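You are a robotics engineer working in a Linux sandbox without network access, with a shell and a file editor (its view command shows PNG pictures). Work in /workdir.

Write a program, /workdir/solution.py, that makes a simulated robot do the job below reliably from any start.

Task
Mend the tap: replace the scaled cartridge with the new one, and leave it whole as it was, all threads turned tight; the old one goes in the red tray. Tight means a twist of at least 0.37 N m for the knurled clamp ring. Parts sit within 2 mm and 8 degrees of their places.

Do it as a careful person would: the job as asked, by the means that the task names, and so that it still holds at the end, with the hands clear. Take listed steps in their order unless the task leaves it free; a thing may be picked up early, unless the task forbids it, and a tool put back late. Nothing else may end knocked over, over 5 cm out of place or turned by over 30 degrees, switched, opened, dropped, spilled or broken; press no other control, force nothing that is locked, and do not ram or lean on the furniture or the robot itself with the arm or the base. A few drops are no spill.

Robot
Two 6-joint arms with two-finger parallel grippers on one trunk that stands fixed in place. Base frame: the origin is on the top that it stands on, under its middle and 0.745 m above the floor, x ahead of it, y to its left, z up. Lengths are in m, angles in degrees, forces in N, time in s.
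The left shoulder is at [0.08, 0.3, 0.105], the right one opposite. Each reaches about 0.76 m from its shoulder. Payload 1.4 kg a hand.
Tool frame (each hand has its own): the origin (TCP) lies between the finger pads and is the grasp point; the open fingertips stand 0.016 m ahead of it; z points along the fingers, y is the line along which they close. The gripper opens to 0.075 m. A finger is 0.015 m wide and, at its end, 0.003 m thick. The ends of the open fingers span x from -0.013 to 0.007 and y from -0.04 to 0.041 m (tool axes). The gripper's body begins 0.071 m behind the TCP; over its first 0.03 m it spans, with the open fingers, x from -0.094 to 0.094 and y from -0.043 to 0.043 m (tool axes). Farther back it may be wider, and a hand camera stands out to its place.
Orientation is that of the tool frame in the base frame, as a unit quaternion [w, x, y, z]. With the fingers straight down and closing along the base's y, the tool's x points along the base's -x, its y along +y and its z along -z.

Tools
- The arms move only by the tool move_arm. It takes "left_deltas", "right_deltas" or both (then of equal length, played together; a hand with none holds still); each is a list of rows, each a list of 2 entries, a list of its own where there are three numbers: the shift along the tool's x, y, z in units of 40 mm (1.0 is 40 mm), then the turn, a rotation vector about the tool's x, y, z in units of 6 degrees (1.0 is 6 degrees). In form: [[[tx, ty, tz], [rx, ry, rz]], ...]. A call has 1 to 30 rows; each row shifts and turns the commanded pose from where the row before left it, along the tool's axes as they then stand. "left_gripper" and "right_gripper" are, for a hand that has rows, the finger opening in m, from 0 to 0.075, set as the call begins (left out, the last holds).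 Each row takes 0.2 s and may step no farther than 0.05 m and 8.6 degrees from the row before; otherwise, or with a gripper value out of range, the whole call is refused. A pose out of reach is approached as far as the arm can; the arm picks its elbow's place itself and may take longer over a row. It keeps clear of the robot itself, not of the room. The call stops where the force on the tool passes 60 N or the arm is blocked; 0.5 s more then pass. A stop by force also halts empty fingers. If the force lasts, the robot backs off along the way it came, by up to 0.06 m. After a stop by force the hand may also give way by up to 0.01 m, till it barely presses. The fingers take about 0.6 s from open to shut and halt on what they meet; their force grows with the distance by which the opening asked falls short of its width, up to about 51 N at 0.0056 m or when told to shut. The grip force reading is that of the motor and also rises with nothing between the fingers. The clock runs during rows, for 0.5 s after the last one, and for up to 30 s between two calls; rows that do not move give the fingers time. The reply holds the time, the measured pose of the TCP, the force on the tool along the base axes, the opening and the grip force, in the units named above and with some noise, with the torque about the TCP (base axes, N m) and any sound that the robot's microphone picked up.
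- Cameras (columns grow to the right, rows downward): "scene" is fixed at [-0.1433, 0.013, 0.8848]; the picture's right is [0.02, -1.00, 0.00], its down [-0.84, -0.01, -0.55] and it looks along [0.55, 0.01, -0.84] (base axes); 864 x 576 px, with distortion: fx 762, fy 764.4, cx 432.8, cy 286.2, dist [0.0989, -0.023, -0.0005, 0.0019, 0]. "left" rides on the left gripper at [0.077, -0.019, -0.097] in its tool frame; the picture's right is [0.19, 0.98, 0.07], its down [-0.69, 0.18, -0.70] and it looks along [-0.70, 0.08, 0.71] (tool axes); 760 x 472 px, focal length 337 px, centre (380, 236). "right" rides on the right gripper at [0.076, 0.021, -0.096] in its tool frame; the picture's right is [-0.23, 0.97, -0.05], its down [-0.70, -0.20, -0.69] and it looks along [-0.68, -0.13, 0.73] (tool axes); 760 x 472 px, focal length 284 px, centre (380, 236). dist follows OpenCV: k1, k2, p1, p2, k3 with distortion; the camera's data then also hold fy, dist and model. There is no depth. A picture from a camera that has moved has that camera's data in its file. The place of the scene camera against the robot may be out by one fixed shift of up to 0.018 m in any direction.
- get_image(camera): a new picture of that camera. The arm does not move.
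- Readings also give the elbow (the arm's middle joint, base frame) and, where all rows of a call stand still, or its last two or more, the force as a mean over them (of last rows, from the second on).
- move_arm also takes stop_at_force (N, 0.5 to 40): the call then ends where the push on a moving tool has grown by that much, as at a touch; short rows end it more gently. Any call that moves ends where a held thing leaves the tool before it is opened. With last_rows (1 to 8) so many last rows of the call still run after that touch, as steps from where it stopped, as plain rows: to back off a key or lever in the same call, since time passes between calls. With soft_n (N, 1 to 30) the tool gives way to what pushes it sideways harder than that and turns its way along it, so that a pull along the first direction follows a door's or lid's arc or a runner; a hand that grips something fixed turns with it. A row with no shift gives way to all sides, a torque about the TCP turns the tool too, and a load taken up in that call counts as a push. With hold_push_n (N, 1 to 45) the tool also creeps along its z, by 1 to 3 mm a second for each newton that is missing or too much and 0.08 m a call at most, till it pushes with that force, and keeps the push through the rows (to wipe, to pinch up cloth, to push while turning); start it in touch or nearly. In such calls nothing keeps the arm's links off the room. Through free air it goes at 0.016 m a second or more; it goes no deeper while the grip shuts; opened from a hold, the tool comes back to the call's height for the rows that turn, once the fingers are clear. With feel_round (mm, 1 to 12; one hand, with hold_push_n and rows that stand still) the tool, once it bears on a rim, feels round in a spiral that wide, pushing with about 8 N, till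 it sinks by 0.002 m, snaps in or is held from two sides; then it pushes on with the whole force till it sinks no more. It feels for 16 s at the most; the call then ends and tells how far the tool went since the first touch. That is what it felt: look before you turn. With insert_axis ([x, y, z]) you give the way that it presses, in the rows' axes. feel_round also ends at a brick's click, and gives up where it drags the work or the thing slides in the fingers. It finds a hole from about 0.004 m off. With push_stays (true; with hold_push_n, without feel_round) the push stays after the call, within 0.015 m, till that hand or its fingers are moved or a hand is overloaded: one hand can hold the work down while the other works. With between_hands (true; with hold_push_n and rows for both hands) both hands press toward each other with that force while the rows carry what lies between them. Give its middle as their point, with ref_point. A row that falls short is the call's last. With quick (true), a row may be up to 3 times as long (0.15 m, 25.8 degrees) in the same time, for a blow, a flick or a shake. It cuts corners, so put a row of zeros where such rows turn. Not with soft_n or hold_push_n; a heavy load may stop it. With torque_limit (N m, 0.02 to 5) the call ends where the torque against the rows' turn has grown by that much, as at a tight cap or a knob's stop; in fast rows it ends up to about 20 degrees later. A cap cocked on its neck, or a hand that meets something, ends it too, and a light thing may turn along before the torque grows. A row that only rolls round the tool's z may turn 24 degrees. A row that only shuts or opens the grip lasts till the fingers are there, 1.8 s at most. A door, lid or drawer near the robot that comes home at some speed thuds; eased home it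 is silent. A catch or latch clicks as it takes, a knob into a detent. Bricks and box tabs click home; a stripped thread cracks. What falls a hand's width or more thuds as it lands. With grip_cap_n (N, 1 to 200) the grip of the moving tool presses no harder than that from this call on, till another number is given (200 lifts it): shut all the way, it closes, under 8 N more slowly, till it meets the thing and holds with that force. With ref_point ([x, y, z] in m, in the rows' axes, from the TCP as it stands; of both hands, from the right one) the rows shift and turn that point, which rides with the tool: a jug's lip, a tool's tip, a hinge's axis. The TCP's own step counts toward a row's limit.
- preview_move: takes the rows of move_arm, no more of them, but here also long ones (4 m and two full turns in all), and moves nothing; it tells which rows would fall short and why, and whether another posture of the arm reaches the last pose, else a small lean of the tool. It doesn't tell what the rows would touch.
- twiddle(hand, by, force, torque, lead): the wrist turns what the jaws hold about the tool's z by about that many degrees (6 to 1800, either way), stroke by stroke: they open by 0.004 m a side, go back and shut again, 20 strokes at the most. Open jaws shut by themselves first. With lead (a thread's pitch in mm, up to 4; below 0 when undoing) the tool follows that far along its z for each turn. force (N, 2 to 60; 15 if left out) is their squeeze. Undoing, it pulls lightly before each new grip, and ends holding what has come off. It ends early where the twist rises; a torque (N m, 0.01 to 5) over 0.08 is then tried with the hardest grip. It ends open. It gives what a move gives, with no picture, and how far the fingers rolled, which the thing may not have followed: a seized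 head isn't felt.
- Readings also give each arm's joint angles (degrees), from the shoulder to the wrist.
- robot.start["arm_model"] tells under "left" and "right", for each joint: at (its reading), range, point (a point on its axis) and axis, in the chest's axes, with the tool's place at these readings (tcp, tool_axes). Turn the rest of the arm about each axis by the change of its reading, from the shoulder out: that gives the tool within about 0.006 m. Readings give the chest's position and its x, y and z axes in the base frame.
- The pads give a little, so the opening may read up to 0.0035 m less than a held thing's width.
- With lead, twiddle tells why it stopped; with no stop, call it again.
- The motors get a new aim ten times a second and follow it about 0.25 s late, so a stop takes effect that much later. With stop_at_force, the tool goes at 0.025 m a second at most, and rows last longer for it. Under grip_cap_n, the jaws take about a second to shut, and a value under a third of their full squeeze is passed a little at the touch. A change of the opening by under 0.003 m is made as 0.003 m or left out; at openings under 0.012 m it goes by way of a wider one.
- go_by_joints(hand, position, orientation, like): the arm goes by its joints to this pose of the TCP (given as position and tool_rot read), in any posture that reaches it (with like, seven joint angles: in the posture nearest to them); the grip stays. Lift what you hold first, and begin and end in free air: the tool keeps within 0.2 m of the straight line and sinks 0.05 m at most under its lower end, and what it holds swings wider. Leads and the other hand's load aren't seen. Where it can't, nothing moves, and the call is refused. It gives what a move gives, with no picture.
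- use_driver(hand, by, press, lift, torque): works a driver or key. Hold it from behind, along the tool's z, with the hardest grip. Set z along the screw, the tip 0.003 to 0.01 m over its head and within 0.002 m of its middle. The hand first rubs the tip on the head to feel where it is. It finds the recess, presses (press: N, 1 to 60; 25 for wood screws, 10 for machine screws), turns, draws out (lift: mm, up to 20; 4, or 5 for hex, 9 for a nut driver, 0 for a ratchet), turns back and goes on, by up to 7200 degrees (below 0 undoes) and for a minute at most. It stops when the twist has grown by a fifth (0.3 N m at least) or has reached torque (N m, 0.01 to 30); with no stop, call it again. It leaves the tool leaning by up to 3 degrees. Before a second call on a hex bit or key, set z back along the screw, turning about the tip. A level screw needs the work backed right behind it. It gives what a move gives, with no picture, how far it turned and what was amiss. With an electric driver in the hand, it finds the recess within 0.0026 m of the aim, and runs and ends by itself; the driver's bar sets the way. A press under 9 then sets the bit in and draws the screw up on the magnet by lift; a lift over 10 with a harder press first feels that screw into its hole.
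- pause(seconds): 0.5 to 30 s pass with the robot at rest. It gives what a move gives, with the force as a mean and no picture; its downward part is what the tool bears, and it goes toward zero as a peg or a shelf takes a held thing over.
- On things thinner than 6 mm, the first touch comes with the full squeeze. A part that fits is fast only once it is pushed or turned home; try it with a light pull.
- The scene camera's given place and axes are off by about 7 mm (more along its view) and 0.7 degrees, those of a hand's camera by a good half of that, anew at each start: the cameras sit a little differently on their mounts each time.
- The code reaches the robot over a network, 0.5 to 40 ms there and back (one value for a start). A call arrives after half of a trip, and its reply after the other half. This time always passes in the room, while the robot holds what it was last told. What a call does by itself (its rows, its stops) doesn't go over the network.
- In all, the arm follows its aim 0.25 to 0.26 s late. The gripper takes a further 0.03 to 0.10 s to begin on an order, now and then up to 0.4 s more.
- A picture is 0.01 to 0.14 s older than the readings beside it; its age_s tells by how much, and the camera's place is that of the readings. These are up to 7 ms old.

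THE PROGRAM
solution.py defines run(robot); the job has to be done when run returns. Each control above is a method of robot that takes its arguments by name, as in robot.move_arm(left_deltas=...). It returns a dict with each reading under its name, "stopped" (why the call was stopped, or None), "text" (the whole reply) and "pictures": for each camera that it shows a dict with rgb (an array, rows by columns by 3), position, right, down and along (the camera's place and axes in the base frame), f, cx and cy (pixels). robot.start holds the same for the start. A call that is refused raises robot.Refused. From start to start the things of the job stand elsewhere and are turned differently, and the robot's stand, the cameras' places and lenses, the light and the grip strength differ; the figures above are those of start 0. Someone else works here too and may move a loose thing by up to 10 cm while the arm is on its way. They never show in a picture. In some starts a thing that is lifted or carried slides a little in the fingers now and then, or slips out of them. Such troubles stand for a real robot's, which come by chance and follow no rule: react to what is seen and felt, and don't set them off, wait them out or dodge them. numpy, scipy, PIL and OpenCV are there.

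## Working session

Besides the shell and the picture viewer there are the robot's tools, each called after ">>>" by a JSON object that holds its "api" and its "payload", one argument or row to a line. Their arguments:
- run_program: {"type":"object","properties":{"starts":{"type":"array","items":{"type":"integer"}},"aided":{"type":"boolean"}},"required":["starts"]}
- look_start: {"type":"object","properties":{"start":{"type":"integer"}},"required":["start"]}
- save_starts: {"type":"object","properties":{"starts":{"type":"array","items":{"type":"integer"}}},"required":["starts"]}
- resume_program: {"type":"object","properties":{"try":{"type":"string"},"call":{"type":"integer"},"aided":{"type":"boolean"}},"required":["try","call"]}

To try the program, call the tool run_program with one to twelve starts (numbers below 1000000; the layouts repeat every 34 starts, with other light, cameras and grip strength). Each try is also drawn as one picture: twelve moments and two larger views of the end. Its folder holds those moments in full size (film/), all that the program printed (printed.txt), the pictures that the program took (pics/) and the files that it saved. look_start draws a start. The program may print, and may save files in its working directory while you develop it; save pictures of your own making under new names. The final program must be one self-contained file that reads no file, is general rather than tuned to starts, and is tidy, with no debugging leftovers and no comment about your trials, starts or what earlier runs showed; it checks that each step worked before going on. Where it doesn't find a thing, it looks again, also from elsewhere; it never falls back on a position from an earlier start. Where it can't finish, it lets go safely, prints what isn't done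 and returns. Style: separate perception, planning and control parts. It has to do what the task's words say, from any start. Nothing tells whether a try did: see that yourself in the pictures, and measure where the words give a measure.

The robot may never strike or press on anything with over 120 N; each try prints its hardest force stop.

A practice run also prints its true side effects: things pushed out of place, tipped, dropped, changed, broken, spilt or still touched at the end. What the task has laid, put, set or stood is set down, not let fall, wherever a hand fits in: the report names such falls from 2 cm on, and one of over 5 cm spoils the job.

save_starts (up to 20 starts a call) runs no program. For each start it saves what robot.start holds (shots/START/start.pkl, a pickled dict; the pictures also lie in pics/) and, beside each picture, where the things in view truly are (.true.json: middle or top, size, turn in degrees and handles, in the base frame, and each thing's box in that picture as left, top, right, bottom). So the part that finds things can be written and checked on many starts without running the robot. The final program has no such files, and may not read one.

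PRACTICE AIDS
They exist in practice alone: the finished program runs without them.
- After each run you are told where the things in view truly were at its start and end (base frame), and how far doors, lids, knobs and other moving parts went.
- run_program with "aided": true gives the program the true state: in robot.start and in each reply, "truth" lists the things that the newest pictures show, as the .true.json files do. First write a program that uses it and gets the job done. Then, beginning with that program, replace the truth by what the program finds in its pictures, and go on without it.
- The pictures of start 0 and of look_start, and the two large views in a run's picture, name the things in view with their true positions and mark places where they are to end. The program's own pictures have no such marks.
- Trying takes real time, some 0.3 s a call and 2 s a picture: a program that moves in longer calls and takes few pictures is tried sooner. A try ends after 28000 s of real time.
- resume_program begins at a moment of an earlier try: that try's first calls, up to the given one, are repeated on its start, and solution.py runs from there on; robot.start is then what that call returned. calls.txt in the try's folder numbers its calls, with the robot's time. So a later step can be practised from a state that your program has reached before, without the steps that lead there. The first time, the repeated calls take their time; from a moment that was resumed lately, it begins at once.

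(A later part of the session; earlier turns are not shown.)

```bash
cd /workdir && cat src/a_geom.py src/b_shapes.py src/d_models.py
```

```text
"""Mends a basin mixer: takes it apart, swaps the cartridge and puts it together again.

The left hand does the work. The right hand holds the tap down, or watches from the side. Everything is
found by fitting models to the edges in the pictures, and one Kalman filter keeps what is known about the
things, the cameras and the errors of the arms.
"""
import itertools

import cv2
import numpy as np
from scipy import ndimage
from scipy.spatial import ConvexHull
from scipy.spatial.transform import Rotation

MM = 0.001
DEG = np.pi / 180
UP = np.array([0.0, 0.0, 1.0])


class Trouble(Exception):
    """A step did not work."""


# ======================================================================================
# Geometry: a pose is a 4 x 4 matrix, in metres and radians
# ======================================================================================

def rotation(vector):
    return cv2.Rodrigues(np.asarray(vector, float))[0]


def rotation_vector(T):
    return Rotation.from_matrix(T[..., :3, :3]).as_rotvec()


def pose(position=(0, 0, 0), matrix=None):
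    result = np.eye(4)
    result[:3, 3] = position
    if matrix is not None:
        result[:3, :3] = matrix
    return result


def shift(x=0.0, y=0.0, z=0.0):
    return pose((x, y, z))


def turn(x=0.0, y=0.0, z=0.0):
    return pose(matrix=rotation((x, y, z)))


def nudge(six):
    """The pose made of a shift (first three numbers) and a rotation vector (last three)."""
    return pose(six[:3], rotation(six[3:6]))


def as_six(T):
    return np.concatenate([T[..., :3, 3], rotation_vector(T)], -1)


def inverse(T):
    return np.linalg.inv(T)


def apply(T, points):
    return np.asarray(points, float) @ T[:3, :3].T + T[:3, 3]


def length(v):
    return np.linalg.norm(v, axis=-1)


def unit(v):
    return v / (np.linalg.norm(v, axis=-1, keepdims=True) + 1e-12)


def skew(v):
    return np.array([[0, -v[2], v[1]], [v[2], 0, -v[0]], [-v[1], v[0], 0]])


def adjoint(T):
    """Turns a small nudge in the frame T into the same nudge in the frame in which T is given."""
    R = T[:3, :3]
    return np.block([[R, skew(T[:3, 3]) @ R], [np.zeros((3, 3)), R]])


def doubt(shifts, turns, frame=None):
    """The covariance of a nudge, from standard deviations in mm and degrees along the axes of a frame."""
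    root = np.diag(np.r_[np.ones(3) * shifts * MM, np.ones(3) * turns * DEG])
    root = root if frame is None else adjoint(frame) @ root
    return root @ root.T


def wrap(angle, period=2 * np.pi):
    return (angle + period / 2) % period - period / 2


def heading(T):
    """How far an upright frame is turned about z."""
    return np.arctan2(T[1, 0] - T[0, 1], T[0, 0] + T[1, 1])


def bearing(v):
    return np.arctan2(v[..., 1], v[..., 0])


def tilt(T):
    return np.arccos(np.clip(T[2, 2], -1, 1))


def swing(start, end):
    """The smallest turn that takes one direction into another."""
    axis = np.cross(start, end)
    return turn(*unit(axis) * np.arctan2(length(axis), np.dot(start, end)))


def blend(A, B, share):
    """The pose that share of the way from A to B."""
    step = rotation_vector(inverse(A) @ B)
    return pose(A[:3, 3] + share * (B[:3, 3] - A[:3, 3]), A[:3, :3] @ rotation(share * step))


def leaning(direction, lean):
    """The tool's orientation with the fingers leaning from straight down toward a direction."""
    return turn(z=direction) @ turn(y=np.pi - lean)


# ======================================================================================
# Shapes: solids that tell their edges as seen from an eye, and what lies inside them
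# ======================================================================================

class Solid:
    """Edges come as rows of: point (3), tangent (3), outward normal (3), faces turned to the eye (1)."""

    def __init__(self, frame, colour, weight):
        self.frame = np.eye(4) if frame is None else frame
        self.colour = colour
        self.weight = weight

    @staticmethod
    def crease(points, tangents, first, second, eye, sharp):
        facing = (((eye - points) * first).sum(1) > 0) * 1 + (((eye - points) * second).sum(1) > 0)
        if not sharp:
            facing = facing % 2
        return np.c_[points, tangents, unit(first + second), facing]

    def distance(self, points):
        """How far points are from the cylinder or box around the solid; below zero inside it."""
        beyond = self.beyond(points)
        return length(np.maximum(beyond, 0)) + np.minimum(beyond.max(-1), 0)


class Lathe(Solid):
    """A body of revolution about z. The profile (radius, height in mm) runs counter-clockwise."""
    CELL = 0.25 * MM

    def __init__(self, profile, frame=None, colour=None, weight=1.0, counts=None):
        super().__init__(frame, colour, weight)
        self.profile = np.array(profile, float) * MM
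        self.sides = np.roll(self.profile, -1, 0) - self.profile
        self.normals = unit(self.sides[:, ::-1] * [1, -1])
        self.counts = counts or (np.ceil(self.profile[:, 0] / (0.3 * MM)).astype(int),
                                 np.round(np.abs(self.sides[:, 1]) / (1.6 * MM)).astype(int))
        self.low, self.high = self.profile[:, 1].min(), self.profile[:, 1].max()
        self.centre = np.array([0, 0, (self.low + self.high) / 2])
        self.radius = np.hypot(self.profile[:, 0].max(), (self.high - self.low) / 2)
        self.section = None

    def edges(self, eye):
        rows = []
        distance = length(eye[:2])
        for i, (r, z) in enumerate(self.profile):
            before, after = self.normals[i - 1], self.normals[i]
            if self.counts[0][i]:
                angle = (np.arange(self.counts[0][i]) + 0.5) * 2 * np.pi / self.counts[0][i]
                out = np.c_[np.cos(angle), np.sin(angle), 0 * angle]
                rows.append(self.crease(out * r + UP * z, np.cross(UP, out), out * before[0] + UP * before[1],
                                        out * after[0] + UP * after[1], eye, before @ after < 0.75))
            count = self.counts[1][i]
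            if count and after[0] > 0.05:
                cosine = (r - after[1] * (eye[2] - z) / after[0]) / max(distance, 1e-6)
                along = self.profile[i] + np.outer((np.arange(count) + 0.5) / count, self.sides[i])
                for side in (-1, 1):
                    angle = bearing(eye) + side * np.arccos(np.clip(cosine, -1, 1))
                    out = np.array([np.cos(angle), np.sin(angle), 0])
                    rest = np.r_[unit(out * self.sides[i, 0] + UP * self.sides[i, 1]),
                                 out * after[0] + UP * after[1], abs(cosine) < 1]
                    rows.append(np.c_[along[:, :1] * out + along[:, 1:] * UP, np.tile(rest, (count, 1))])
        return np.vstack(rows)

    def contains(self, points):
        if self.section is None:
            corners = (self.profile - [0, self.low]) / self.CELL + [0, 2]
            corners[self.profile[:, 0] == 0, 0] = -4
            size = corners.max(0).astype(int) + 4
            image = np.zeros((size[1], size[0]), np.uint8)
            cv2.fillPoly(image, [np.round(corners * 16).astype(np.int32)], 1, shift=4)
            self.section = cv2.erode(image, np.ones((3, 3), np.uint8)) > 0
        rows, columns = self.section.shape
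        column = np.minimum(np.hypot(points[..., 0], points[..., 1]) / self.CELL + 0.5, columns - 1)
        row = np.clip((points[..., 2] - self.low) / self.CELL + 2.5, 0, rows - 1)
        return self.section[row.astype(int), column.astype(int)]

    def beyond(self, points):
        z = points[..., 2]
        return np.stack([length(points[..., :2]) - self.profile[:, 0].max(),
                         np.maximum(self.low - z, z - self.high)], -1)

    def hull(self):
        """Points on the solid's outside."""
        return np.array([(r * np.cos(a), r * np.sin(a), z) for r, z in self.profile
                         if r > 0.65 * self.profile[:, 0].max() for a in np.arange(8) * np.pi / 4])

    def smooth_at(self, *corners):
        """Leaves out the circles of these corners of the profile, or of all."""
        self.counts[0][list(corners) or slice(None)] = 0
        return self


class Loft(Solid):
    """A body of rectangular sections along z, each (z, x from, x to, y from, y to) in mm."""

    def __init__(self, sections, frame=None, colour=None, weight=1.0, counts=None, spacing=2.0):
        super().__init__(frame, colour, weight)
        self.sections = np.array(sections, float) * MM
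        corners = np.array([[(x0, y0, z), (x1, y0, z), (x1, y1, z), (x0, y1, z)]
                            for z, x0, x1, y0, y1 in self.sections])
        across = np.roll(corners, -1, 1) - corners
        rise = corners[1:] - corners[:-1]
        walls = unit(np.cross(across[:-1], rise))
        self.lines = [(corners[k, i], rise[k, i], walls[k, i - 1], walls[k, i])
                      for k in range(len(rise)) for i in range(4)]
        self.lines += [(corners[k, i], across[k, i], walls[k, i], cap)
                       for k, cap in ((0, -UP), (-1, UP)) for i in range(4)]
        self.counts = counts or [max(2, int(np.linalg.norm(line[1]) / (spacing * MM))) for line in self.lines]
        self.centre, self.low, self.high = corners.mean((0, 1)), corners.min((0, 1)), corners.max((0, 1))
        self.radius = np.linalg.norm(corners - self.centre, axis=2).max()
        share = np.concatenate([(np.arange(n) + 0.7) / (n + 0.4) for n in self.counts])[:, None]
        start, step, self.first, self.second = np.repeat(np.array(self.lines), self.counts, 0).transpose(1, 0, 2)
        self.points, self.tangents = start + share * step, unit(step)

    def edges(self, eye):
        return self.crease(self.points, self.tangents, self.first, self.second, eye, True)

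    def contains(self, points):
        z, margin = points[..., 2], 0.15 * MM
        x0, x1, y0, y1 = (np.interp(z, self.sections[:, 0], self.sections[:, k]) for k in range(1, 5))
        return ((z > self.sections[0, 0] + margin) & (z < self.sections[-1, 0] - margin)
                & (points[..., 0] > x0 + margin) & (points[..., 0] < x1 - margin)
                & (points[..., 1] > y0 + margin) & (points[..., 1] < y1 - margin))

    def beyond(self, points):
        return np.maximum(self.low - points, points - self.high)

    def hull(self):
        return np.array([start + share * step for start, step, _, _ in self.lines[:4] for share in (0, 0.5, 1)])


class Panel(Loft):
    """A flat rectangle that shows only from its front, which faces -y."""

    def __init__(self, x, z, frame):
        super().__init__([(height, *x, 0, 0.2) for height in z], frame, spacing=8)

    def edges(self, eye):
        rows = super().edges(eye)
        rows[:, 9] *= eye[1] < -0.1 * length(eye)
        return rows


class Ball(Solid):
    """A ball that only hides what lies behind it."""

    def __init__(self, centre, radius):
        super().__init__(None, None, 0)
        self.centre, self.radius = centre, radius

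    def contains(self, points):
        return length(points - self.centre) < self.radius


def box(x, y, z, **options):
    return Loft([(z[0], *x, *y), (z[1], *x, *y)], **options)


def rod(start, end, radius, **options):
    """A cylinder between two points (mm), of which only the sides show."""
    start, step = np.array(start, float), np.array(end, float) - start
    profile = [(0, 0), (radius, 0), (radius, length(step)), (0, length(step))]
    return Lathe(profile, pose(start * MM) @ swing(UP, step), **options).smooth_at()


# ======================================================================================
# Models of the hand and of the things (mm); a thing's origin is the middle of its underside
# ======================================================================================

FINGER = [(-40, -53.0, 7.1, 2.45, 18.7), (-13.1, -28.7, 7.1, 0.85, 7.5),
          (0.5, -16.6, 7.1, 0.05, 5.05), (13.95, -3.8, 6.95, -0.05, 2.8)]
FINGER_ROOT = [(-75, -60, 14, 2, 36), (-40, -54, 8, 2, 20)]
FINGERTIP = shift(1.6 * MM, 0, 14 * MM)
OPEN = 75 * MM


def hand_solids(opening, weight=0.0):
    """The fingers and the gripper's body in the tool frame."""
    half = opening / MM / 2
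    counts = [14] * 4 + [10] * 4 + [8] * 4 + [0] * 4 + [3] * 4
    margin = 0.0 if weight else 0.7
    solids = [box((-45, 30), (-70, 70), (-110, -66), weight=0)]
    for side in (-1, 1):
        def sections(table):
            return [(z + margin, x0 - margin, x1 + margin, *sorted((side * (half + y0), side * (half + y1 + margin))))
                    for z, x0, x1, y0, y1 in table]
        solids += [Loft(sections(FINGER), colour="dark", weight=weight, counts=counts),
                   Loft(sections(FINGER_ROOT), weight=0)]
    return solids


class Model:
    """What a thing looks like.

    Its colour shows within size (mm) of its axis, at about the height level. It looks the same after a turn by
    period (degrees; 0 if it is round), and much the same after a turn by scan_step. bulk is what it fills, and
    roughness tells how far off its solids may be.
    """

    def __init__(self, name, solids, colour, size, level, period, scan_step=9, bulk=None, roughness=1.0):
        self.name, self.solids, self.colour, self.bulk = name, solids, colour, bulk or solids
        self.size, self.level, self.roughness = size * MM, level * MM, roughness
        self.period, self.scan_step, self.scan_span = period * DEG, scan_step * DEG, (0.7 * size + 8) * MM


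class Tray(Model):
    FLOOR = 4 * MM

    def __init__(self, name, colour, x, y, height):
        outside = Loft([(0, 3 - x, x - 3, 3 - y, y - 3), (height, -x, x, -y, y)], colour=colour, spacing=3.5)
        walls = [box(*spans, (0, height)) for side in (-1, 1)
                 for spans in ((sorted((side * x, side * (x - 5))), (-y, y)),
                               ((-x, x), sorted((side * y, side * (y - 5)))))]
        super().__init__(name, [outside], colour, (x + y) / 2, height / 2, 90 if x == y else 180, 9, walls, 7.0)
        self.half = np.array([x, y]) * MM


class Part(Model):
    """A part of the tap.

    In the tap it sits at the height seat. It comes free when it has risen by travel, and is above everything
    when it has risen by lift. It is gripped with the fingertips at the height tips, where it is so wide, and with
    the hand turned by one of directions (degrees).
    """

    def __init__(self, *looks, seat, travel, lift, tips, width, directions=range(0, 360, 10), square=False):
        super().__init__(*looks)
        self.seat, self.travel, self.lift, self.tips, self.width = np.array([seat, travel, lift, tips, width]) * MM
        self.directions, self.square = np.array(directions) * DEG, square
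        self.hull = np.vstack([apply(solid.frame, solid.hull()) for solid in self.solids])

    def squared(self, direction):
        """The direction of a grip once the fingers have turned the part to lie flat against them."""
        return direction - self.square * wrap(direction, np.pi / 2)

    def grip(self, direction, lean):
        """The tool's pose in the part's frame."""
        return turn(z=direction) @ shift(0.5 * MM, 0, self.tips) @ leaning(0, lean) @ inverse(FINGERTIP)


def cartridge(name, colour):
    solids = [Lathe([(0, 0), (17.6, 0), (17.6, 36.1), (12, 36.1), (12, 47.3), (0, 47.9)], colour=colour),
              box((-4.55, 4.55), (-4.55, 4.55), (47.9, 67.6), spacing=1.0),
              box((-3.3, 3.3), (-21.1, -17.2), (22.5, 34), colour=colour, spacing=1.0)]
    return Part(name, solids, colour, 20, 25, 360, 120, seat=86, travel=34.1, lift=34.1, tips=55.5, width=8.3,
                directions=[flat + askew for flat in range(0, 360, 90) for askew in (0, -15, 15)], square=True)


PLATE_TOP = 20.4 * MM
THREAD_LENGTH, THREAD_LEAD = 4.5 * MM, 1.5 * MM / (2 * np.pi)

TAP = Model("tap", [box((-65, 65), (-55, 55), (-0.5, 20.4), colour="blue", spacing=2.5),
                    Lathe([(0, 20.4), (30.8, 20.4), (30.8, 22), (28.1, 25), (28.1, 104), (0, 104)]),
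                    Lathe([(18.35, 104), (21.1, 104), (21.1, 120.1), (18.35, 120.1)]).smooth_at(0),
                    rod((0, -20, 57.6), (0, -106, 79.1), 10.2),
                    rod((0, -106, 79.1), (0, -118.5, 77.6), 10.2),
                    rod((0, -106, 79), (0, -106.1, 56), 9, weight=0)], "blue", 60, 15, 360)
GREY_TRAY = Tray("grey tray", "blue", 100, 120, 12)
RED_TRAY = Tray("red tray", "red", 65, 65, 28)
LEAFLET = Model("leaflet", [Panel(x, z, shift(y=-74 * MM) @ turn(x=-30 * DEG)) for x, z in (
    ((-210, 210), (0, 297)), ((-201, 0), (7, 136)), ((0, 201), (136, 265)), ((-101, 101), (7, 265)))],
                None, 120, 128, 360, 6, roughness=3.0)
OLD_CARTRIDGE = cartridge("old cartridge", None)
NEW_CARTRIDGE = cartridge("new cartridge", "blue")
RING = Part("clamp ring", [Lathe([(21.3, 0), (24.9, 0), (24.9, 16.4), (12.6, 16.4), (12.6, 11.2), (21.3, 11.2)])
                           .smooth_at(0, 5)],
            "brass", 25, 12, 0, seat=110, travel=12.3, lift=44, tips=6.5, width=49)
DOME = Part("dome", [Lathe([(26, 0), (28.05, 0), (28.05, 23.3), (25.2, 28.3), (19, 31.5), (13.2, 33), (13.2, 31),
                            (26, 24)]).smooth_at(0, 6, 7)],
            None, 28, 20, 0, seat=104, travel=23.4, lift=50, tips=8.5, width=55.4)
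LEVER = Part("lever", [Lathe([(0, 0), (19.07, 0), (19.07, 23.4), (0, 23.4)]),
                       Loft([(17, -8.9, 8.9, 17, 21.9), (85.8, -8.9, 8.9, 27.7, 32.5)], turn(x=90 * DEG)),
                       Lathe([(0, 23.4), (8.8, 23.4), (8.8, 32.7), (5.3, 34.7), (0, 34.7)], colour="red")],
             "red", 9, 30, 360, seat=140.5, travel=13.4, lift=13.4, tips=8.5, width=37,
             directions=(70, 80, 90, 100, 110))
```

```bash
cd /workdir && cat src/c_fit.py src/e_arm.py
```

```text
# ======================================================================================
# Perception, part 1: pictures, and fitting solids to their edges
# ======================================================================================

class Picture:
    """One picture with its lens and the camera's pose as the robot gives it."""

    def __init__(self, data):
        self.rgb = np.asarray(data["rgb"]).astype(np.float32)
        self.height, self.width = self.rgb.shape[:2]
        self.focal = np.array([data["f"], data.get("fy", data["f"])], float)
        self.centre = np.array([data["cx"], data["cy"]], float) - 0.5
        axes = Rotation.from_matrix(np.array([data["right"], data["down"], data["along"]], float).T)
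        self.given = pose(data["position"], axes.as_matrix())
        if data.get("dist") is not None and np.any(data["dist"]):
            lens = np.array([[self.focal[0], 0, self.centre[0]], [0, self.focal[1], self.centre[1]], [0, 0, 1]])
            maps = cv2.initUndistortRectifyMap(lens, np.array(data["dist"], float), None, lens,
                                               (self.width, self.height), cv2.CV_32FC1)
            self.rgb = cv2.remap(self.rgb, *maps, cv2.INTER_LINEAR, borderMode=cv2.BORDER_REPLICATE)
        self.smooth = cv2.GaussianBlur(self.rgb, (0, 0), 0.6)
        self.fields = {}

    def project(self, points):
        return points[..., :2] / np.maximum(points[..., 2:], 1e-3) * self.focal + self.centre

    def rays(self, pixels):
        flat = (np.asarray(pixels, float) - self.centre) / self.focal
        return unit(np.concatenate([flat, np.ones_like(flat[..., :1])], -1))

    def shows(self, pixels, margin=2):
        return ((pixels >= margin) & (pixels < [self.width - 1 - margin, self.height - 1 - margin])).all(-1)

    def sample(self, pixels, image=None):
        grid = np.asarray(pixels, np.float32)
        flat = grid.reshape(-1, grid.shape[-2] if grid.ndim > 2 else 1, 2)
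        image = self.smooth if image is None else image
        values = cv2.remap(image, flat, None, cv2.INTER_LINEAR, borderMode=cv2.BORDER_REPLICATE)
        return values.reshape(grid.shape[:-1] + image.shape[2:])

    def field(self, colour, blur):
        """Blurred edge directions: of a colour's rise, or without a colour of any edge, as a doubled angle."""
        if (colour, blur) not in self.fields:
            image = tint(self.smooth, colour).astype(np.float32) if colour else self.smooth
            dx, dy = (cv2.Sobel(image, cv2.CV_32F, *order, scale=0.125) for order in ((1, 0), (0, 1)))
            if colour:
                field = np.dstack([dx, dy]) / np.sqrt(dx ** 2 + dy ** 2 + 0.06 ** 2)[..., None]
            else:
                xx, yy, xy = (dx * dx).sum(2), (dy * dy).sum(2), (dx * dy).sum(2)
                field = np.dstack([xx - yy, 2 * xy]) / (xx + yy + (3 + 0.05 * image.mean(2)) ** 2)[..., None]
            self.fields[colour, blur] = cv2.GaussianBlur(field.astype(np.float32), (0, 0), blur)
        return self.fields[colour, blur]


def tint(rgb, colour):
    """How strongly pixels lean to a colour; only differences between neighbours matter."""
    red, green, blue = np.moveaxis(np.log(np.maximum(rgb, 0) + 12.0), -1, 0)
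    if colour == "blue":
        return blue - red
    if colour == "red":
        return red - green
    if colour == "brass":
        return (red + green) / 2 - blue
    return -(red + green + blue) / 3


def hidden(points, solids):
    """Which points (camera frame) lie behind any of the solids, given as (solid, pose in the camera frame)."""
    result = np.zeros(len(points), bool)
    distance = np.linalg.norm(points, axis=1)
    rays = points / distance[:, None]
    for solid, T in solids:
        T = T @ solid.frame
        centre = apply(T, solid.centre)
        middle = rays @ centre
        half = np.sqrt(np.maximum(solid.radius ** 2 - (centre @ centre - middle ** 2), 0))
        near, far = np.maximum(middle - half, 0.005), np.minimum(middle + half, distance - 0.6 * MM)
        chosen = np.flatnonzero((far > near) & ~result)
        if len(chosen):
            steps = np.linspace(0, 1, int(np.clip(solid.radius / (0.9 * MM), 16, 56))) ** 1.4
            depth = far[chosen, None] - steps * (far - near)[chosen, None]
            result[chosen] = solid.contains(apply(inverse(T), rays[chosen, None] * depth[..., None])).any(1)
    return result


def edge_rows(solids):
    """The edges of all solids that have a weight, in the camera frame."""
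    rows = []
    for solid, T in solids:
        if solid.weight > 0:
            T = T @ solid.frame
            own = solid.edges(inverse(T)[:3, 3])
            R = T[:3, :3].T
            rows.append(np.c_[own[:, :3] @ R + T[:3, 3], own[:, 3:6] @ R, own[:, 6:9] @ R, own[:, 9]])
    return rows


class Outline:
    """The visible edge points of posed solids in one picture, with the picture's edges near each."""
    CANDIDATES = 3

    def __init__(self, picture, solids, screens=()):
        self.picture = picture
        rows = edge_rows(solids)
        drawn = [solid for solid, _ in solids if solid.weight > 0]
        owner = np.repeat(np.arange(len(drawn)), [len(r) for r in rows])
        rows = np.vstack(rows)
        pixels = picture.project(rows[:, :3])
        along = picture.project(rows[:, :3] + 0.1 * MM * rows[:, 3:6]) - pixels
        keep = np.flatnonzero((rows[:, 9] > 0) & (rows[:, 2] > 0.02) & picture.shows(pixels, 3))
        keep = keep[~hidden(rows[keep, :3], [*solids, *screens])]
        self.index, self.drawn, self.owner = keep, drawn, owner[keep]
        self.points, self.pixels, self.along = rows[keep, :3], pixels[keep], unit(along[keep])
        normal = self.along[:, ::-1] * [1, -1]
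        outward = picture.project(self.points + 0.1 * MM * rows[keep, 6:9]) - self.pixels
        self.normal = normal * np.where((outward * normal).sum(1) < 0, -1, 1)[:, None]
        self.rim = rows[keep, 9] == 1
        self.weight = np.array([solid.weight for solid in drawn])[self.owner]

    def strength(self, reach):
        """Edge strength (0 to 1) and raw contrast along each point's normal, in steps of half a pixel."""
        offsets = np.arange(-2 * int(reach) - 5, 2 * int(reach) + 6) * 0.5
        line = self.pixels[:, None] + offsets[:, None] * self.normal[:, None]
        strips = [self.picture.sample(line + k * self.along[:, None]) for k in (-1.3, 0, 1.3)]
        profile = sum(strips) / 3
        contrast = np.linalg.norm(profile[:, 5:-3] - profile[:, 3:-5], axis=2)
        sideways = np.linalg.norm(strips[2] - strips[0], axis=2)[:, 4:-4] / 2.6
        level = profile.mean(2)[:, 4:-4]
        strength = contrast ** 2 / (contrast ** 2 + (3.0 + 0.05 * level) ** 2 + 6 * sideways ** 2)
        for k, solid in enumerate(self.drawn):
            rows = np.flatnonzero((self.owner == k) & self.rim)
            if solid.colour and len(rows):
                own = tint(profile[rows], solid.colour)
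                strength[rows] *= np.clip(0.15 + (own[:, :-8] - own[:, 8:]) / 0.25, 0.05, 1.6)
        return offsets[4:-4], strength * self.picture.shows(line[:, 4:-4], 1), contrast

    def search(self, reach):
        offsets, strength, contrast = self.strength(reach)
        left, middle, right = contrast[:, :-2], contrast[:, 1:-1], contrast[:, 2:]
        nearby = ndimage.maximum_filter1d(contrast, 11, axis=1)[:, 1:-1]
        score = np.where((middle >= left) & (middle > right), strength[:, 1:-1] * middle / (nearby + 1e-6), 0)
        fine = offsets[1:-1] + 0.25 * np.clip((left - right) / np.minimum(left - 2 * middle + right, -1e-6), -1, 1)
        best = np.argsort(-score * np.exp(-0.5 * (fine / (reach + 1)) ** 2), axis=1)[:, :self.CANDIDATES]
        self.found, self.score = np.take_along_axis(fine, best, 1), np.take_along_axis(score, best, 1)

    def offsets(self, solids):
        """How far each point has moved along its normal when the solids are posed anew."""
        moved = np.vstack(edge_rows(solids))[self.index, :3]
        return ((self.picture.project(moved) - self.pixels) * self.normal).sum(1)

    def rough_score(self, pixels, chosen, blur):
        """How well each set of places (sets, chosen points, 2) lies on edges that run the right way."""
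        nx, ny = self.normal[chosen].T
        weight = self.weight[chosen] * self.picture.shows(pixels)
        field = self.picture.sample(pixels, self.picture.field(None, blur))
        score = field[..., 0] * (nx ** 2 - ny ** 2) + field[..., 1] * 2 * nx * ny
        colours = np.array([solid.colour or "" for solid in self.drawn])[self.owner[chosen]]
        for colour in set(colours) - {""}:
            rows = np.flatnonzero((colours == colour) & self.rim[chosen])
            if len(rows):
                field = self.picture.sample(pixels[:, rows], self.picture.field(colour, blur))
                score[:, rows] = 0.4 * score[:, rows] - 1.2 * (field[..., 0] * nx[rows] + field[..., 1] * ny[rows])
        return (score * weight).sum(1)


class Scene:
    """A picture, a function that poses solids in its camera's frame by some numbers, and what may hide them."""

    def __init__(self, picture, solids, screens=()):
        self.picture, self.solids, self.screens = picture, solids, screens

    def outline(self, numbers):
        return Outline(self.picture, self.solids(numbers), self.screens)


class Fit:
    """Finds the numbers of a scene at which its solids best meet the edges; prior is their covariance about zero."""
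    SHARED = 5.0  # neighbouring edge points share their errors, so this many count as one

    def __init__(self, scene, prior, start, reaches=(4, 2)):
        self.scene, self.prior, self.numbers = scene, np.linalg.inv(prior), start
        self.covariance, self.support, self.count, self.total = prior, 0.0, 0, 0.0
        for reach in reaches:
            self.refine(reach)

    @property
    def merit(self):
        return self.total * np.exp(-0.008 * self.numbers @ self.prior @ self.numbers)

    def refine(self, reach):
        outline = self.scene.outline(self.numbers)
        self.count = len(outline.index)
        if self.count < 8:
            self.support = self.total = 0.0
            return
        slopes = np.array([outline.offsets(self.scene.solids(self.numbers + step)) / 1e-5
                           for step in 1e-5 * np.eye(len(self.numbers))]).T
        outline.search(reach)
        change = np.zeros(len(self.numbers))
        for sigma in np.geomspace(0.6 * reach, max(0.2 * reach, 0.55), 8):
            misses = outline.found - (slopes @ change)[:, None]
            match = outline.score * np.exp(-0.5 * (misses / sigma) ** 2)
            share = match / (match.sum(1, keepdims=True) + 0.2)
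            trust = outline.weight / (self.SHARED * (0.7 * sigma) ** 2)
            information = slopes.T @ (slopes * (trust * share.sum(1))[:, None]) + self.prior
            pull = slopes.T @ (trust * (share * misses).sum(1)) - self.prior @ (self.numbers + change)
            change += np.linalg.solve(information, pull)
        self.numbers = self.numbers + change
        self.covariance = np.linalg.inv(information)
        self.total = float(np.minimum((outline.score * np.exp(-0.5 * (misses / 0.8) ** 2)).max(1), 1) @ outline.weight)
        self.support = self.total / outline.weight.sum()


def rough_guesses(scene, prior, keep):
    """A few different guesses for the numbers of a scene, best first, from a random search over the prior."""
    root, start = np.linalg.cholesky(prior), np.zeros(len(prior))
    outline = scene.outline(start)
    chosen = np.arange(len(outline.index))[::len(outline.index) // 220 + 1]
    if not len(chosen):
        return [start]
    moved = [np.vstack(edge_rows(scene.solids(0.02 * column)))[outline.index[chosen], :3] for column in root.T]
    slopes = (scene.picture.project(np.array(moved)) - outline.pixels[chosen]) / 0.02
    flat = slopes.reshape(len(root), -1)
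    metric = 2 * flat @ flat.T / flat.shape[1]
    if np.trace(metric) < 1.5 ** 2:
        return [start]

    def scores(trials, blur):
        total = outline.rough_score(outline.pixels[chosen] + np.tensordot(trials, slopes, 1), chosen, blur)
        return total * np.exp(-0.012 * (trials ** 2).sum(1))

    def distinct(trials, values, count, apart):
        picked = []
        while len(picked) < count and values.max() > -np.inf:
            picked.append(trials[np.argmax(values)])
            gaps = trials - picked[-1]
            values = np.where(((gaps @ metric) * gaps).sum(1) < apart ** 2, -np.inf, values)
        return np.array(picked)

    random, draws = np.random.default_rng(0), int(np.clip(6 * np.trace(metric), 400, 6000))
    trials = random.normal(size=(draws, len(root))) * random.uniform(0.4, 1.5, (draws, 1))
    best = distinct(trials, scores(trials, 3.0), 3 * keep, 5.0)
    for blur, size in ((3.0, 3.0), (3.0, 2.0), (1.5, 1.5), (1.5, 1.0), (1.5, 0.7)):
        local = np.linalg.cholesky(np.linalg.inv(metric / size ** 2 + 4 * np.eye(len(root))))
        trials = best[:, None] + random.normal(size=(60, len(root))) @ local.T * np.linspace(0, 1, 60)[:, None] ** 0.3
        values = scores(trials.reshape(-1, len(root)), blur).reshape(len(best), -1)
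        best, values = trials[np.arange(len(best)), values.argmax(1)], values.max(1)
    return [root @ guess for guess in distinct(best, values, keep, 2.0)]


def best_fit(scene, prior, keep=3):
    """The best of the fits that begin at the rough guesses."""
    fit = max((Fit(scene, prior, guess) for guess in rough_guesses(scene, prior, keep)), key=lambda f: f.merit)
    fit.refine(2)
    return fit


# ======================================================================================
# Kinematics of one arm; joint angles and poses may come in stacks
# ======================================================================================

class Chain:
    """The six joints of an arm, from the model that the robot gives."""

    def __init__(self, start, side):
        model = start["arm_model"][side]
        self.used = [k for k, (low, high) in enumerate(model["range"]) if high > low]
        chest = pose(start["chest position"], np.array(start["chest axes"], float).T)
        self.home = np.array(model["at"])[self.used] * DEG
        self.low, self.high = np.array(model["range"])[self.used].T * DEG
        self.points = apply(chest, np.array(model["point"])[self.used])
        self.axes = unit(np.array(model["axis"])[self.used] @ chest[:3, :3].T)
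        self.tool = chest @ pose(model["tcp"], Rotation.from_matrix(np.array(model["tool_axes"]).T).as_matrix())
        self.foot = self.points[0] * [1, 1, 0]
        self.twists = np.zeros((6, 4, 4))
        for twist, point, axis in zip(self.twists, self.points, self.axes):
            twist[:3] = np.c_[skew(axis), np.cross(point, axis)]

    def links(self, joints):
        """How the base and each link have moved from the posture in which the model is given."""
        angles = np.moveaxis(joints - self.home, -1, 0)[..., None, None]
        frames = [np.eye(4) + 0 * angles[0]]
        for twist, angle in zip(self.twists, angles):
            frames.append(frames[-1] @ (np.eye(4) + np.sin(angle) * twist + (1 - np.cos(angle)) * (twist @ twist)))
        return np.stack(frames, -3)

    def forward(self, joints):
        return self.links(joints)[..., -1, :, :] @ self.tool

    def slopes(self, joints):
        """The tool's pose, and how it shifts and turns along the base axes with each joint."""
        frames = self.links(joints)
        tool, turns = frames[..., -1, :, :] @ self.tool, frames[..., :6, :3, :3]
        axes = (turns @ self.axes[..., None])[..., 0]
        arms = tool[..., None, :3, 3] - (turns @ self.points[..., None])[..., 0] - frames[..., :6, :3, 3]
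        return tool, np.concatenate([np.cross(axes, arms), axes], -1).swapaxes(-1, -2)

    def solve(self, targets, near=None, spare=0.0, strictness=0.15):
        """The joint angles that come nearest to a stack of poses, and by how far each falls short."""
        targets = np.reshape(targets, (-1, 4, 4))
        joints = np.zeros((len(targets), 6)) + ([0, 0.1, 1.8, 0.8, np.pi / 2, 0] if near is None else near)
        if near is None:
            away = bearing(targets[:, :3, 3] - self.foot) - bearing(self.tool[:3, 3] - self.foot)
            joints[:, 0] = self.home[0] + away * self.axes[0, 2]
        weights = np.repeat([1, strictness], 3)
        for _ in range(40):
            tool, slopes = self.slopes(joints)
            error = np.c_[(targets - tool)[:, :3, 3], rotation_vector(targets @ inverse(tool))] * weights
            slopes = slopes * weights[:, None]
            pull = (error[:, None] @ slopes)[:, 0]
            free = ~np.where(pull > 0, joints >= self.high - spare, joints <= self.low + spare)
            slopes = slopes * free[:, None]
            step = np.linalg.solve(slopes.swapaxes(1, 2) @ slopes + 1e-6 * np.eye(6), (pull * free)[..., None])[..., 0]
            if np.abs(step).max() < 1e-5:
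                break
            step /= np.maximum(1, np.abs(step).max(1, keepdims=True) / 0.3)
            joints = np.clip(joints + step, self.low + spare, self.high - spare)
        return joints, length(error)

    def margin(self, joints):
        """How far the nearest joint is from its end."""
        return np.minimum(joints - self.low, self.high - joints).min(-1)


class Bulk:
    """Balls that cover an arm, from the base to the fingers."""

    def __init__(self, chain, camera):
        self.chain, self.camera = chain, camera / MM
        shoulder, elbow, wrist = chain.points[1:4]
        self.trunk = [(0, chain.foot + UP * z, 0.04) for z in (0.03, 0.07)]
        self.trunk += [(2, shoulder + share * (elbow - shoulder), 0.036) for share in (0, 0.17, 0.34, 0.51, 0.7)]
        self.limb = [(3, elbow + share * (wrist - elbow), 0.05 - 0.012 * share) for share in np.linspace(0, 1, 6)]
        self.limb += [(4, apply(chain.tool, np.array(point) * MM), 0.035) for point in ((-108, 0, -165), (-85, 0, -210))]
        self.first_of_hand = len(self.trunk) + len(self.limb)

    def hand(self, opening):
        """Rows of x, y, z and radius in the tool frame."""
        rows = [(-43, 0, -165, 35), (-43, 0, -120, 35), (*self.camera + (6, 0, -7), 21),
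                (*self.camera * (0.45, 0.6, 1.15), 12)]
        for side, half in ((-1, -opening / MM / 2), (1, opening / MM / 2)):
            rows += [(x, side * 27, -88, 19) for x in (-78, -46, -12)]
            rows += [(x, half + side * y, z, r) for x, y, z, r in (
                (0, 17, -62, 16), (-44, 17, -62, 16), (-1, 10, -36, 9), (-42, 10, -36, 9),
                (3, 4, -12, 4), (-24, 4, -12, 4), (2, 1.5, 11, 2))]
        return np.array(rows) * MM

    def balls(self, joints, opening, load=np.zeros((0, 3))):
        """Their middles for each posture, and their radii; load are more points in the tool frame."""
        hand = np.vstack([self.hand(opening), np.c_[load, np.zeros(len(load))]])
        links, points, radii = zip(*self.trunk, *self.limb, *((6, apply(self.chain.tool, b[:3]), b[3]) for b in hand))
        frames = self.chain.links(joints)[..., list(links), :3, :]
        return (frames @ np.c_[np.array(points), np.ones(len(points))][..., None])[..., 0], np.array(radii)
```

```bash
cd /workdir && cat src/f_belief.py src/g_eyes.py
```

```text
# ======================================================================================
# Perception, part 2: what is believed about the things, the cameras and the arms
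# ======================================================================================

class Estimate:
    """A pose, and how its error (a nudge in its own frame) follows from the errors of the filter's numbers."""

    def __init__(self, T, slopes):
        self.pose, self.slopes = T, slopes

    def __matmul__(self, other):
        return Estimate(self.pose @ other.pose, adjoint(inverse(other.pose)) @ self.slopes + other.slopes)

    def inverse(self):
        return Estimate(inverse(self.pose), -adjoint(self.pose) @ self.slopes)


class Filter:
    """One Kalman filter over the errors of all frames."""

    def __init__(self):
        self.frames, self.covariance = [], np.zeros((0, 0))

    def add(self, frame, covariance):
        slots = slice(len(self.covariance), len(self.covariance) + len(covariance))
        self.covariance = np.pad(self.covariance, (0, len(covariance)))
        self.covariance[slots, slots] = covariance
        self.frames.append(frame)
        return slots

    def spread(self, estimate):
        return estimate.slopes @ self.covariance @ estimate.slopes.T

    def update(self, estimate, prior, mean, covariance):
        """Takes in a fit of an estimate's nudge that started from the given prior."""
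        gain = self.covariance @ estimate.slopes.T @ np.linalg.inv(prior)
        self.covariance = self.covariance - gain @ (prior - covariance) @ gain.T
        self.covariance = (self.covariance + self.covariance.T) / 2
        for frame in self.frames:
            frame.correct((gain @ mean)[frame.slots])


class Frame:
    """An uncertain pose in a parent frame."""

    def __init__(self, filter_, parent, T, covariance):
        self.filter, self.parent, self.pose = filter_, parent, T
        self.slots = filter_.add(self, covariance)

    def own_slopes(self):
        return np.eye(6)

    def estimate(self):
        slopes = np.zeros((6, len(self.filter.covariance)))
        slopes[:, self.slots] = self.own_slopes()
        own = Estimate(self.pose, slopes)
        return self.parent.estimate() @ own if self.parent else own

    def seen_from(self, other):
        return other.estimate().inverse() @ self.estimate()

    @property
    def place(self):
        """The pose in the base frame."""
        return self.parent.place @ self.pose if self.parent else self.pose

    @property
    def position(self):
        return self.place[:3, 3]

    def within(self, other):
        return inverse(other.place) @ self.place

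    def correct(self, change):
        self.pose = self.pose @ nudge(change)

    def loosen(self, covariance):
        self.filter.covariance[self.slots, self.slots] += covariance

    def attach(self, parent, T, covariance, inherited=(0, 0, 0, 0, 0, 0)):
        """Puts the frame at T in a new parent; the marked parts of its error stay what they were."""
        change = np.eye(len(self.filter.covariance))
        change[self.slots] = self.seen_from(parent).slopes * np.array(inherited)[:, None]
        self.filter.covariance = change @ self.filter.covariance @ change.T
        self.parent, self.pose = parent, T
        self.loosen(covariance)


class Hand(Frame):
    """Where a tool truly is. Each joint is off its reading by a steady offset and by play that changes."""
    OFFSET, PLAY = 1.8 * DEG, 0.35 * DEG

    def __init__(self, filter_, start, side):
        super().__init__(filter_, None, None, np.diag(np.repeat([self.OFFSET, self.PLAY], 6) ** 2))
        self.side, self.chain, self.errors = side, Chain(start, side), np.zeros(12)
        self.joints = self.chain.home
        self.read(start)
        mount = inverse(self.chain.forward(self.joints)) @ Picture(start["pictures"][side]).given
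        self.camera, self.given_mount = Frame(filter_, self, mount, doubt((2.5, 2.5, 4), 0.35)), mount
        self.bulk = Bulk(self.chain, mount[:3, 3])

    @property
    def offsets(self):
        return self.errors[:6] + self.errors[6:]

    def read(self, reply):
        w, x, y, z = reply[self.side + "_tool_rot"]
        self.opening = reply[self.side + "_gripper_width"]
        self.note(pose(reply[self.side + "_position"], Rotation.from_quat([x, y, z, w]).as_matrix()),
                  np.array(reply[self.side + "_joint angles"])[self.chain.used] * DEG)

    def note(self, tool, angles):
        """Takes in a new reading of the tool's pose. The farther a joint has gone, the less is known of its play."""
        joints = self.chain.solve(tool, angles, -10 * DEG)[0][0]
        travel = np.abs(joints - self.joints)
        keep = np.ones(len(self.filter.covariance))
        keep[self.slots][6:] = np.exp(-np.minimum(travel / (10 * DEG), 0.03) - travel / (25 * DEG)
                                      - travel.max() / (80 * DEG))
        self.filter.covariance *= np.outer(keep, keep)
        self.filter.covariance += np.diag((1 - keep ** 2) * self.PLAY ** 2)
        self.joints = joints
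        self.correct(self.errors * (keep[self.slots] - 1))

    def correct(self, change):
        self.errors = self.errors + change
        self.pose = self.chain.forward(self.joints + self.offsets)

    def own_slopes(self):
        slopes = np.kron(np.eye(2), self.pose[:3, :3].T) @ self.chain.slopes(self.joints + self.offsets)[1]
        return np.c_[slopes, slopes]

    def readings_for(self, targets, near=None):
        """The joint readings at which the tool is truly at each target, and by how far it falls short."""
        joints, short = self.chain.solve(targets, near, -6 * DEG)
        return joints - self.offsets, short

    def balls(self, joints=None, opening=None, **load):
        joints = self.joints if joints is None else joints
        return self.bulk.balls(joints + self.offsets, self.opening if opening is None else opening, **load)


class Thing(Frame):
    """A thing of the job. It has no parent while it is not known where it is."""

    def __init__(self, filter_, model):
        super().__init__(filter_, None, np.eye(4), doubt(1, 1))
        self.model, self.name, self.seated = model, model.name, False

    def attach(self, *arguments, **options):
        super().attach(*arguments, **options)
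        self.seated = False

    def lose(self):
        self.parent, self.pose, self.seated = None, self.place, False


class World:
    """All frames that the job needs."""

    def __init__(self, start):
        self.filter = Filter()
        self.table = Frame(self.filter, None, np.eye(4), doubt((0, 0, 7), 0))
        self.hands = self.left, self.right = [Hand(self.filter, start, side) for side in ("left", "right")]
        scene = Frame(self.filter, None, Picture(start["pictures"]["scene"]).given, doubt((9, 9, 14), 0.6))
        self.cameras = {"scene": scene, "left": self.left.camera, "right": self.right.camera}
        self.things = [Thing(self.filter, model) for model in (
            TAP, GREY_TRAY, RED_TRAY, OLD_CARTRIDGE, NEW_CARTRIDGE, RING, DOME, LEVER, LEAFLET)]
        (self.tap, self.grey_tray, self.red_tray, self.old, self.new, self.ring, self.dome, self.lever,
         self.leaflet) = self.things
        for part in (self.old, self.ring, self.dome, self.lever):
            self.seat(part)

    def seat(self, part):
        part.attach(self.tap, shift(z=part.model.seat), doubt(0.1, 0.1))
        part.seated = True

    def known(self, frame):
        return frame in (self.table, *self.hands) or (frame is not None and self.known(frame.parent))

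    def held_by(self, hand):
        return next((thing for thing in self.things if thing.parent is hand), None)

    def members(self, thing):
        """A thing and the parts that are seated in it."""
        return [thing] + [part for part in self.things if part.seated and part.parent is thing]

    def inside(self, tray, positions):
        """How far positions lie within the outline of a tray."""
        return (tray.model.half - np.abs(apply(inverse(tray.place), positions)[..., :2])).min(-1)

    def floor(self, positions):
        """The height of what a thing would stand on at each position."""
        height = np.zeros(np.shape(positions)[:-1])
        for tray in filter(self.known, (self.grey_tray, self.red_tray)):
            height = np.where(self.inside(tray, positions) > 0, Tray.FLOOR, height)
        return height + self.table.position[2]

    def stand(self, thing, place, covariance, **options):
        """Notes that a thing rests on the table or in a tray, at a pose in the base frame."""
        thing.attach(self.table, inverse(self.table.place) @ place, covariance, **options)


# ======================================================================================
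# Perception, part 3: following and finding things in one picture
# ======================================================================================

class View:
    """One picture, read with the help of what is believed, and adding to it."""
    ENOUGH_POINTS = 40

    def __init__(self, world, name, data):
        self.world, self.camera, self.picture = world, world.cameras[name], Picture(data)
        hand = self.camera.parent
        if hand:
            hand.note(self.picture.given @ inverse(hand.given_mount), hand.joints)

    def shape(self, thing):
        """The solids of a thing and of its seated parts, with their poses in its frame."""
        return [(solid, member.within(thing)) for member in self.world.members(thing) for solid in member.model.solids]

    def screens(self, thing, T):
        """The solids that may hide a thing which is at T in the camera frame."""
        from_base, members = inverse(self.camera.place), self.world.members(thing)
        screens = [(solid, from_base @ other.place) for other in self.world.things
                   if other not in members and self.world.known(other) for solid in other.model.bulk]
        for hand in self.world.hands:
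            screens += [(solid, from_base @ hand.place) for solid in hand_solids(hand.opening)]
            balls = list(zip(*hand.balls()))
            balls = balls[:len(hand.bulk.trunk)] if hand.camera is self.camera else balls
            screens += [(Ball(middle, radius), from_base) for middle, radius in balls if radius > 10 * MM]

        def cone(solid, place):
            middle = apply(place @ solid.frame, solid.centre)
            return unit(middle), np.arcsin(min(solid.radius / length(middle), 1))

        rays, widths = map(np.array, zip(*(cone(solid, T @ own) for solid, own in self.shape(thing))))
        return [screen for screen, (ray, width) in ((screen, cone(*screen)) for screen in screens)
                if (np.arccos(np.clip(rays @ ray, -1, 1)) < widths + width + 0.05).any()]

    def scene(self, thing, T):
        shape, screens = self.shape(thing), self.screens(thing, T)
        return Scene(self.picture, lambda numbers: [(solid, T @ nudge(numbers) @ own) for solid, own in shape], screens)

    def prior(self, thing, seen):
        """The doubt about where a thing is seen, with what the model and the lens may be off by."""
        distance, roughness = length(seen.pose[:3, 3]) / MM, thing.model.roughness
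        along_ray = swing(UP, inverse(seen.pose)[:3, 3])
        return self.world.filter.spread(seen) + doubt(np.array([0.0007, 0.0007, 0.004]) * distance * roughness,
                                                      (0.15 + 0.1 * distance / (thing.model.size / MM + 30)) * roughness,
                                                      along_ray)

    def check_mount(self):
        """Finds how a hand's camera sits, from the fingers in its picture."""
        seen = self.camera.parent.seen_from(self.camera)
        solids, prior = hand_solids(self.camera.parent.opening, 1.0), self.world.filter.spread(seen) + doubt(0.15, 0.1)
        fit = best_fit(Scene(self.picture, lambda numbers: [(s, seen.pose @ nudge(numbers)) for s in solids]), prior)
        if fit.support > 0.25:
            self.world.filter.update(seen, prior, fit.numbers, fit.covariance)

    def upset(self, thing):
        """How a thing may have been moved unseen: by a slide in the fingers, or by a push on the table."""
        if thing.parent in self.world.hands:
            return doubt((3, 0.3, 4), (1, 7, 1.5), inverse(thing.pose))
        if thing.parent is self.world.tap:
            return doubt((1, 1, 4), 3)
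        return doubt((9, 9, 2), (1, 1, 7), pose(matrix=thing.place[:3, :3].T))

    def follow(self, thing, needed=0.28):
        """Refines a thing's pose. Tells whether it is there, or None if too little of it would show."""
        seen = thing.seen_from(self.camera)
        scene, prior, upset = self.scene(thing, seen.pose), self.prior(thing, seen), self.upset(thing)
        if len(scene.outline(np.zeros(6)).index) < self.ENOUGH_POINTS:
            return None
        fit, moved = best_fit(scene, prior, 2), best_fit(scene, prior + upset)
        was_moved = moved.merit > 1.15 * fit.merit + 4 and moved.support > 1.1 * fit.support
        if was_moved:
            fit, prior = moved, prior + upset
        if fit.support < needed:
            return False
        if was_moved:
            thing.loosen(upset)
        self.world.filter.update(seen, prior, fit.numbers, fit.covariance)
        return True

    def hints(self, thing, near, radius, count=4):
        """Positions on the table where the picture has a patch of the thing's colour, or of many edges."""
        model, cell = thing.model, 4 * MM
        if radius < 2.6 * model.scan_span:
            steps = np.array([-0.6, 0, 0.6]) * radius
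            return np.array([(near[0] + x, near[1] + y, self.world.table.position[2]) for x in steps for y in steps])
        x, y = np.meshgrid(np.arange(0.0, 0.72, cell), np.arange(-0.5, 0.76, cell), indexing="ij")
        grid = np.dstack([x, y, 0 * x + self.world.table.position[2]])
        points = apply(inverse(self.camera.place), grid + UP * model.level)
        pixels = self.picture.project(points)
        shown = (self.picture.shows(pixels) & (points[..., 2] > 0.03)).astype(np.float32)
        if model.colour:
            value = tint(self.picture.sample(pixels), model.colour).astype(np.float32)
        else:
            value = length(self.picture.sample(pixels, self.picture.field(None, 1.5)))

        def mean(radius):
            total, weight = (cv2.GaussianBlur(image, (0, 0), radius / cell) for image in (value * shown, shown))
            return total / (weight + 1e-3)

        contrast = (mean(0.55 * model.size) - mean(model.size + 0.04)) * shown
        peaks = (contrast == ndimage.maximum_filter(contrast, int(1.5 * model.size / cell) + 3)) & (contrast > 0.02)
        peaks &= length((grid - near)[..., :2]) < radius
        return grid[peaks][np.argsort(-contrast[peaks])[:count]]

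    def scan(self, thing, hint):
        """The poses around a hint at which the thing's outline lies best on edges, with their scores."""
        model, from_base = thing.model, inverse(self.camera.place)
        hint = hint * [1, 1, 0] + UP * (self.world.floor(hint) if isinstance(model, Part) else hint[2])
        pixel = length(apply(from_base, hint)) / self.picture.focal[0]
        steps = np.linspace(-1, 1, int(np.clip(model.scan_span / pixel / 1.4, 7, 25))) * model.scan_span
        blur = max(2.0, round((steps[1] - steps[0]) / pixel * 0.7))
        moves = np.array([(x, y, 0) for x in steps for y in steps])
        found = []
        screens = self.screens(thing, from_base @ pose(hint))
        for angle in np.arange(0, max(model.period, 1e-6), model.scan_step):
            T = from_base @ pose(hint) @ turn(z=angle)
            outline = Outline(self.picture, [(solid, T @ own) for solid, own in self.shape(thing)], screens)
            chosen = np.arange(len(outline.index))[::len(outline.index) // 130 + 1]
            if len(outline.index) >= self.ENOUGH_POINTS:
                points = outline.points[chosen] + (moves @ from_base[:3, :3].T)[:, None]
                scores = outline.rough_score(self.picture.project(points), chosen, blur) * blur / (len(chosen) + 20)
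                found.append((scores.max(), pose(hint + moves[scores.argmax()]) @ turn(z=angle)))
        return sorted(found, key=lambda item: -item[0])[:2]

    def search(self, thing, near, radius):
        """Looks for a thing around a position. Gives how sure the best find is, and its pose in the base frame."""
        guesses = sorted((guess for hint in self.hints(thing, near, radius) for guess in self.scan(thing, hint)),
                         key=lambda item: -item[0])[:4]
        before, best = thing.pose, (0.0, None)
        for _, guess in guesses:
            self.world.stand(thing, guess, doubt((4, 4, 1.5), (0.3, 0.3, 6)))
            seen = thing.seen_from(self.camera)
            prior = self.prior(thing, seen)
            prior = np.linalg.inv(np.linalg.inv(prior) + np.linalg.inv(
                doubt((4, 4, 40), 10, swing(UP, inverse(seen.pose)[:3, 3]))))
            scene = self.scene(thing, seen.pose)
            fit = best_fit(scene, prior, 2)
            whole = sum(len(rows) for rows in edge_rows(scene.solids(fit.numbers))) * 0.25
            sureness = fit.support * min(1, fit.count / whole) ** 0.5
            if sureness > best[0]:
                best = (sureness, guess @ turn(z=fit.numbers[5]))
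        thing.parent, thing.pose = None, before
        return best

    def key_scores(self, part, headings):
        """How well the picture bears out each heading of a standing cartridge, by its stem and its lug."""
        T = part.within(self.camera)
        body, *marks = part.model.solids
        screens, scores = self.screens(part, T) + [(body, T)], []
        for angle in headings - heading(part.place):
            outline = Outline(self.picture, [(solid, T @ turn(z=angle)) for solid in marks], screens)
            if not len(outline.index):
                return np.zeros(len(headings))
            outline.search(3)
            agreement = np.minimum((outline.score * np.exp(-0.5 * (outline.found / 1.3) ** 2)).max(1), 1)
            scores.append(np.sum(agreement - 0.25))
        return np.array(scores)
```

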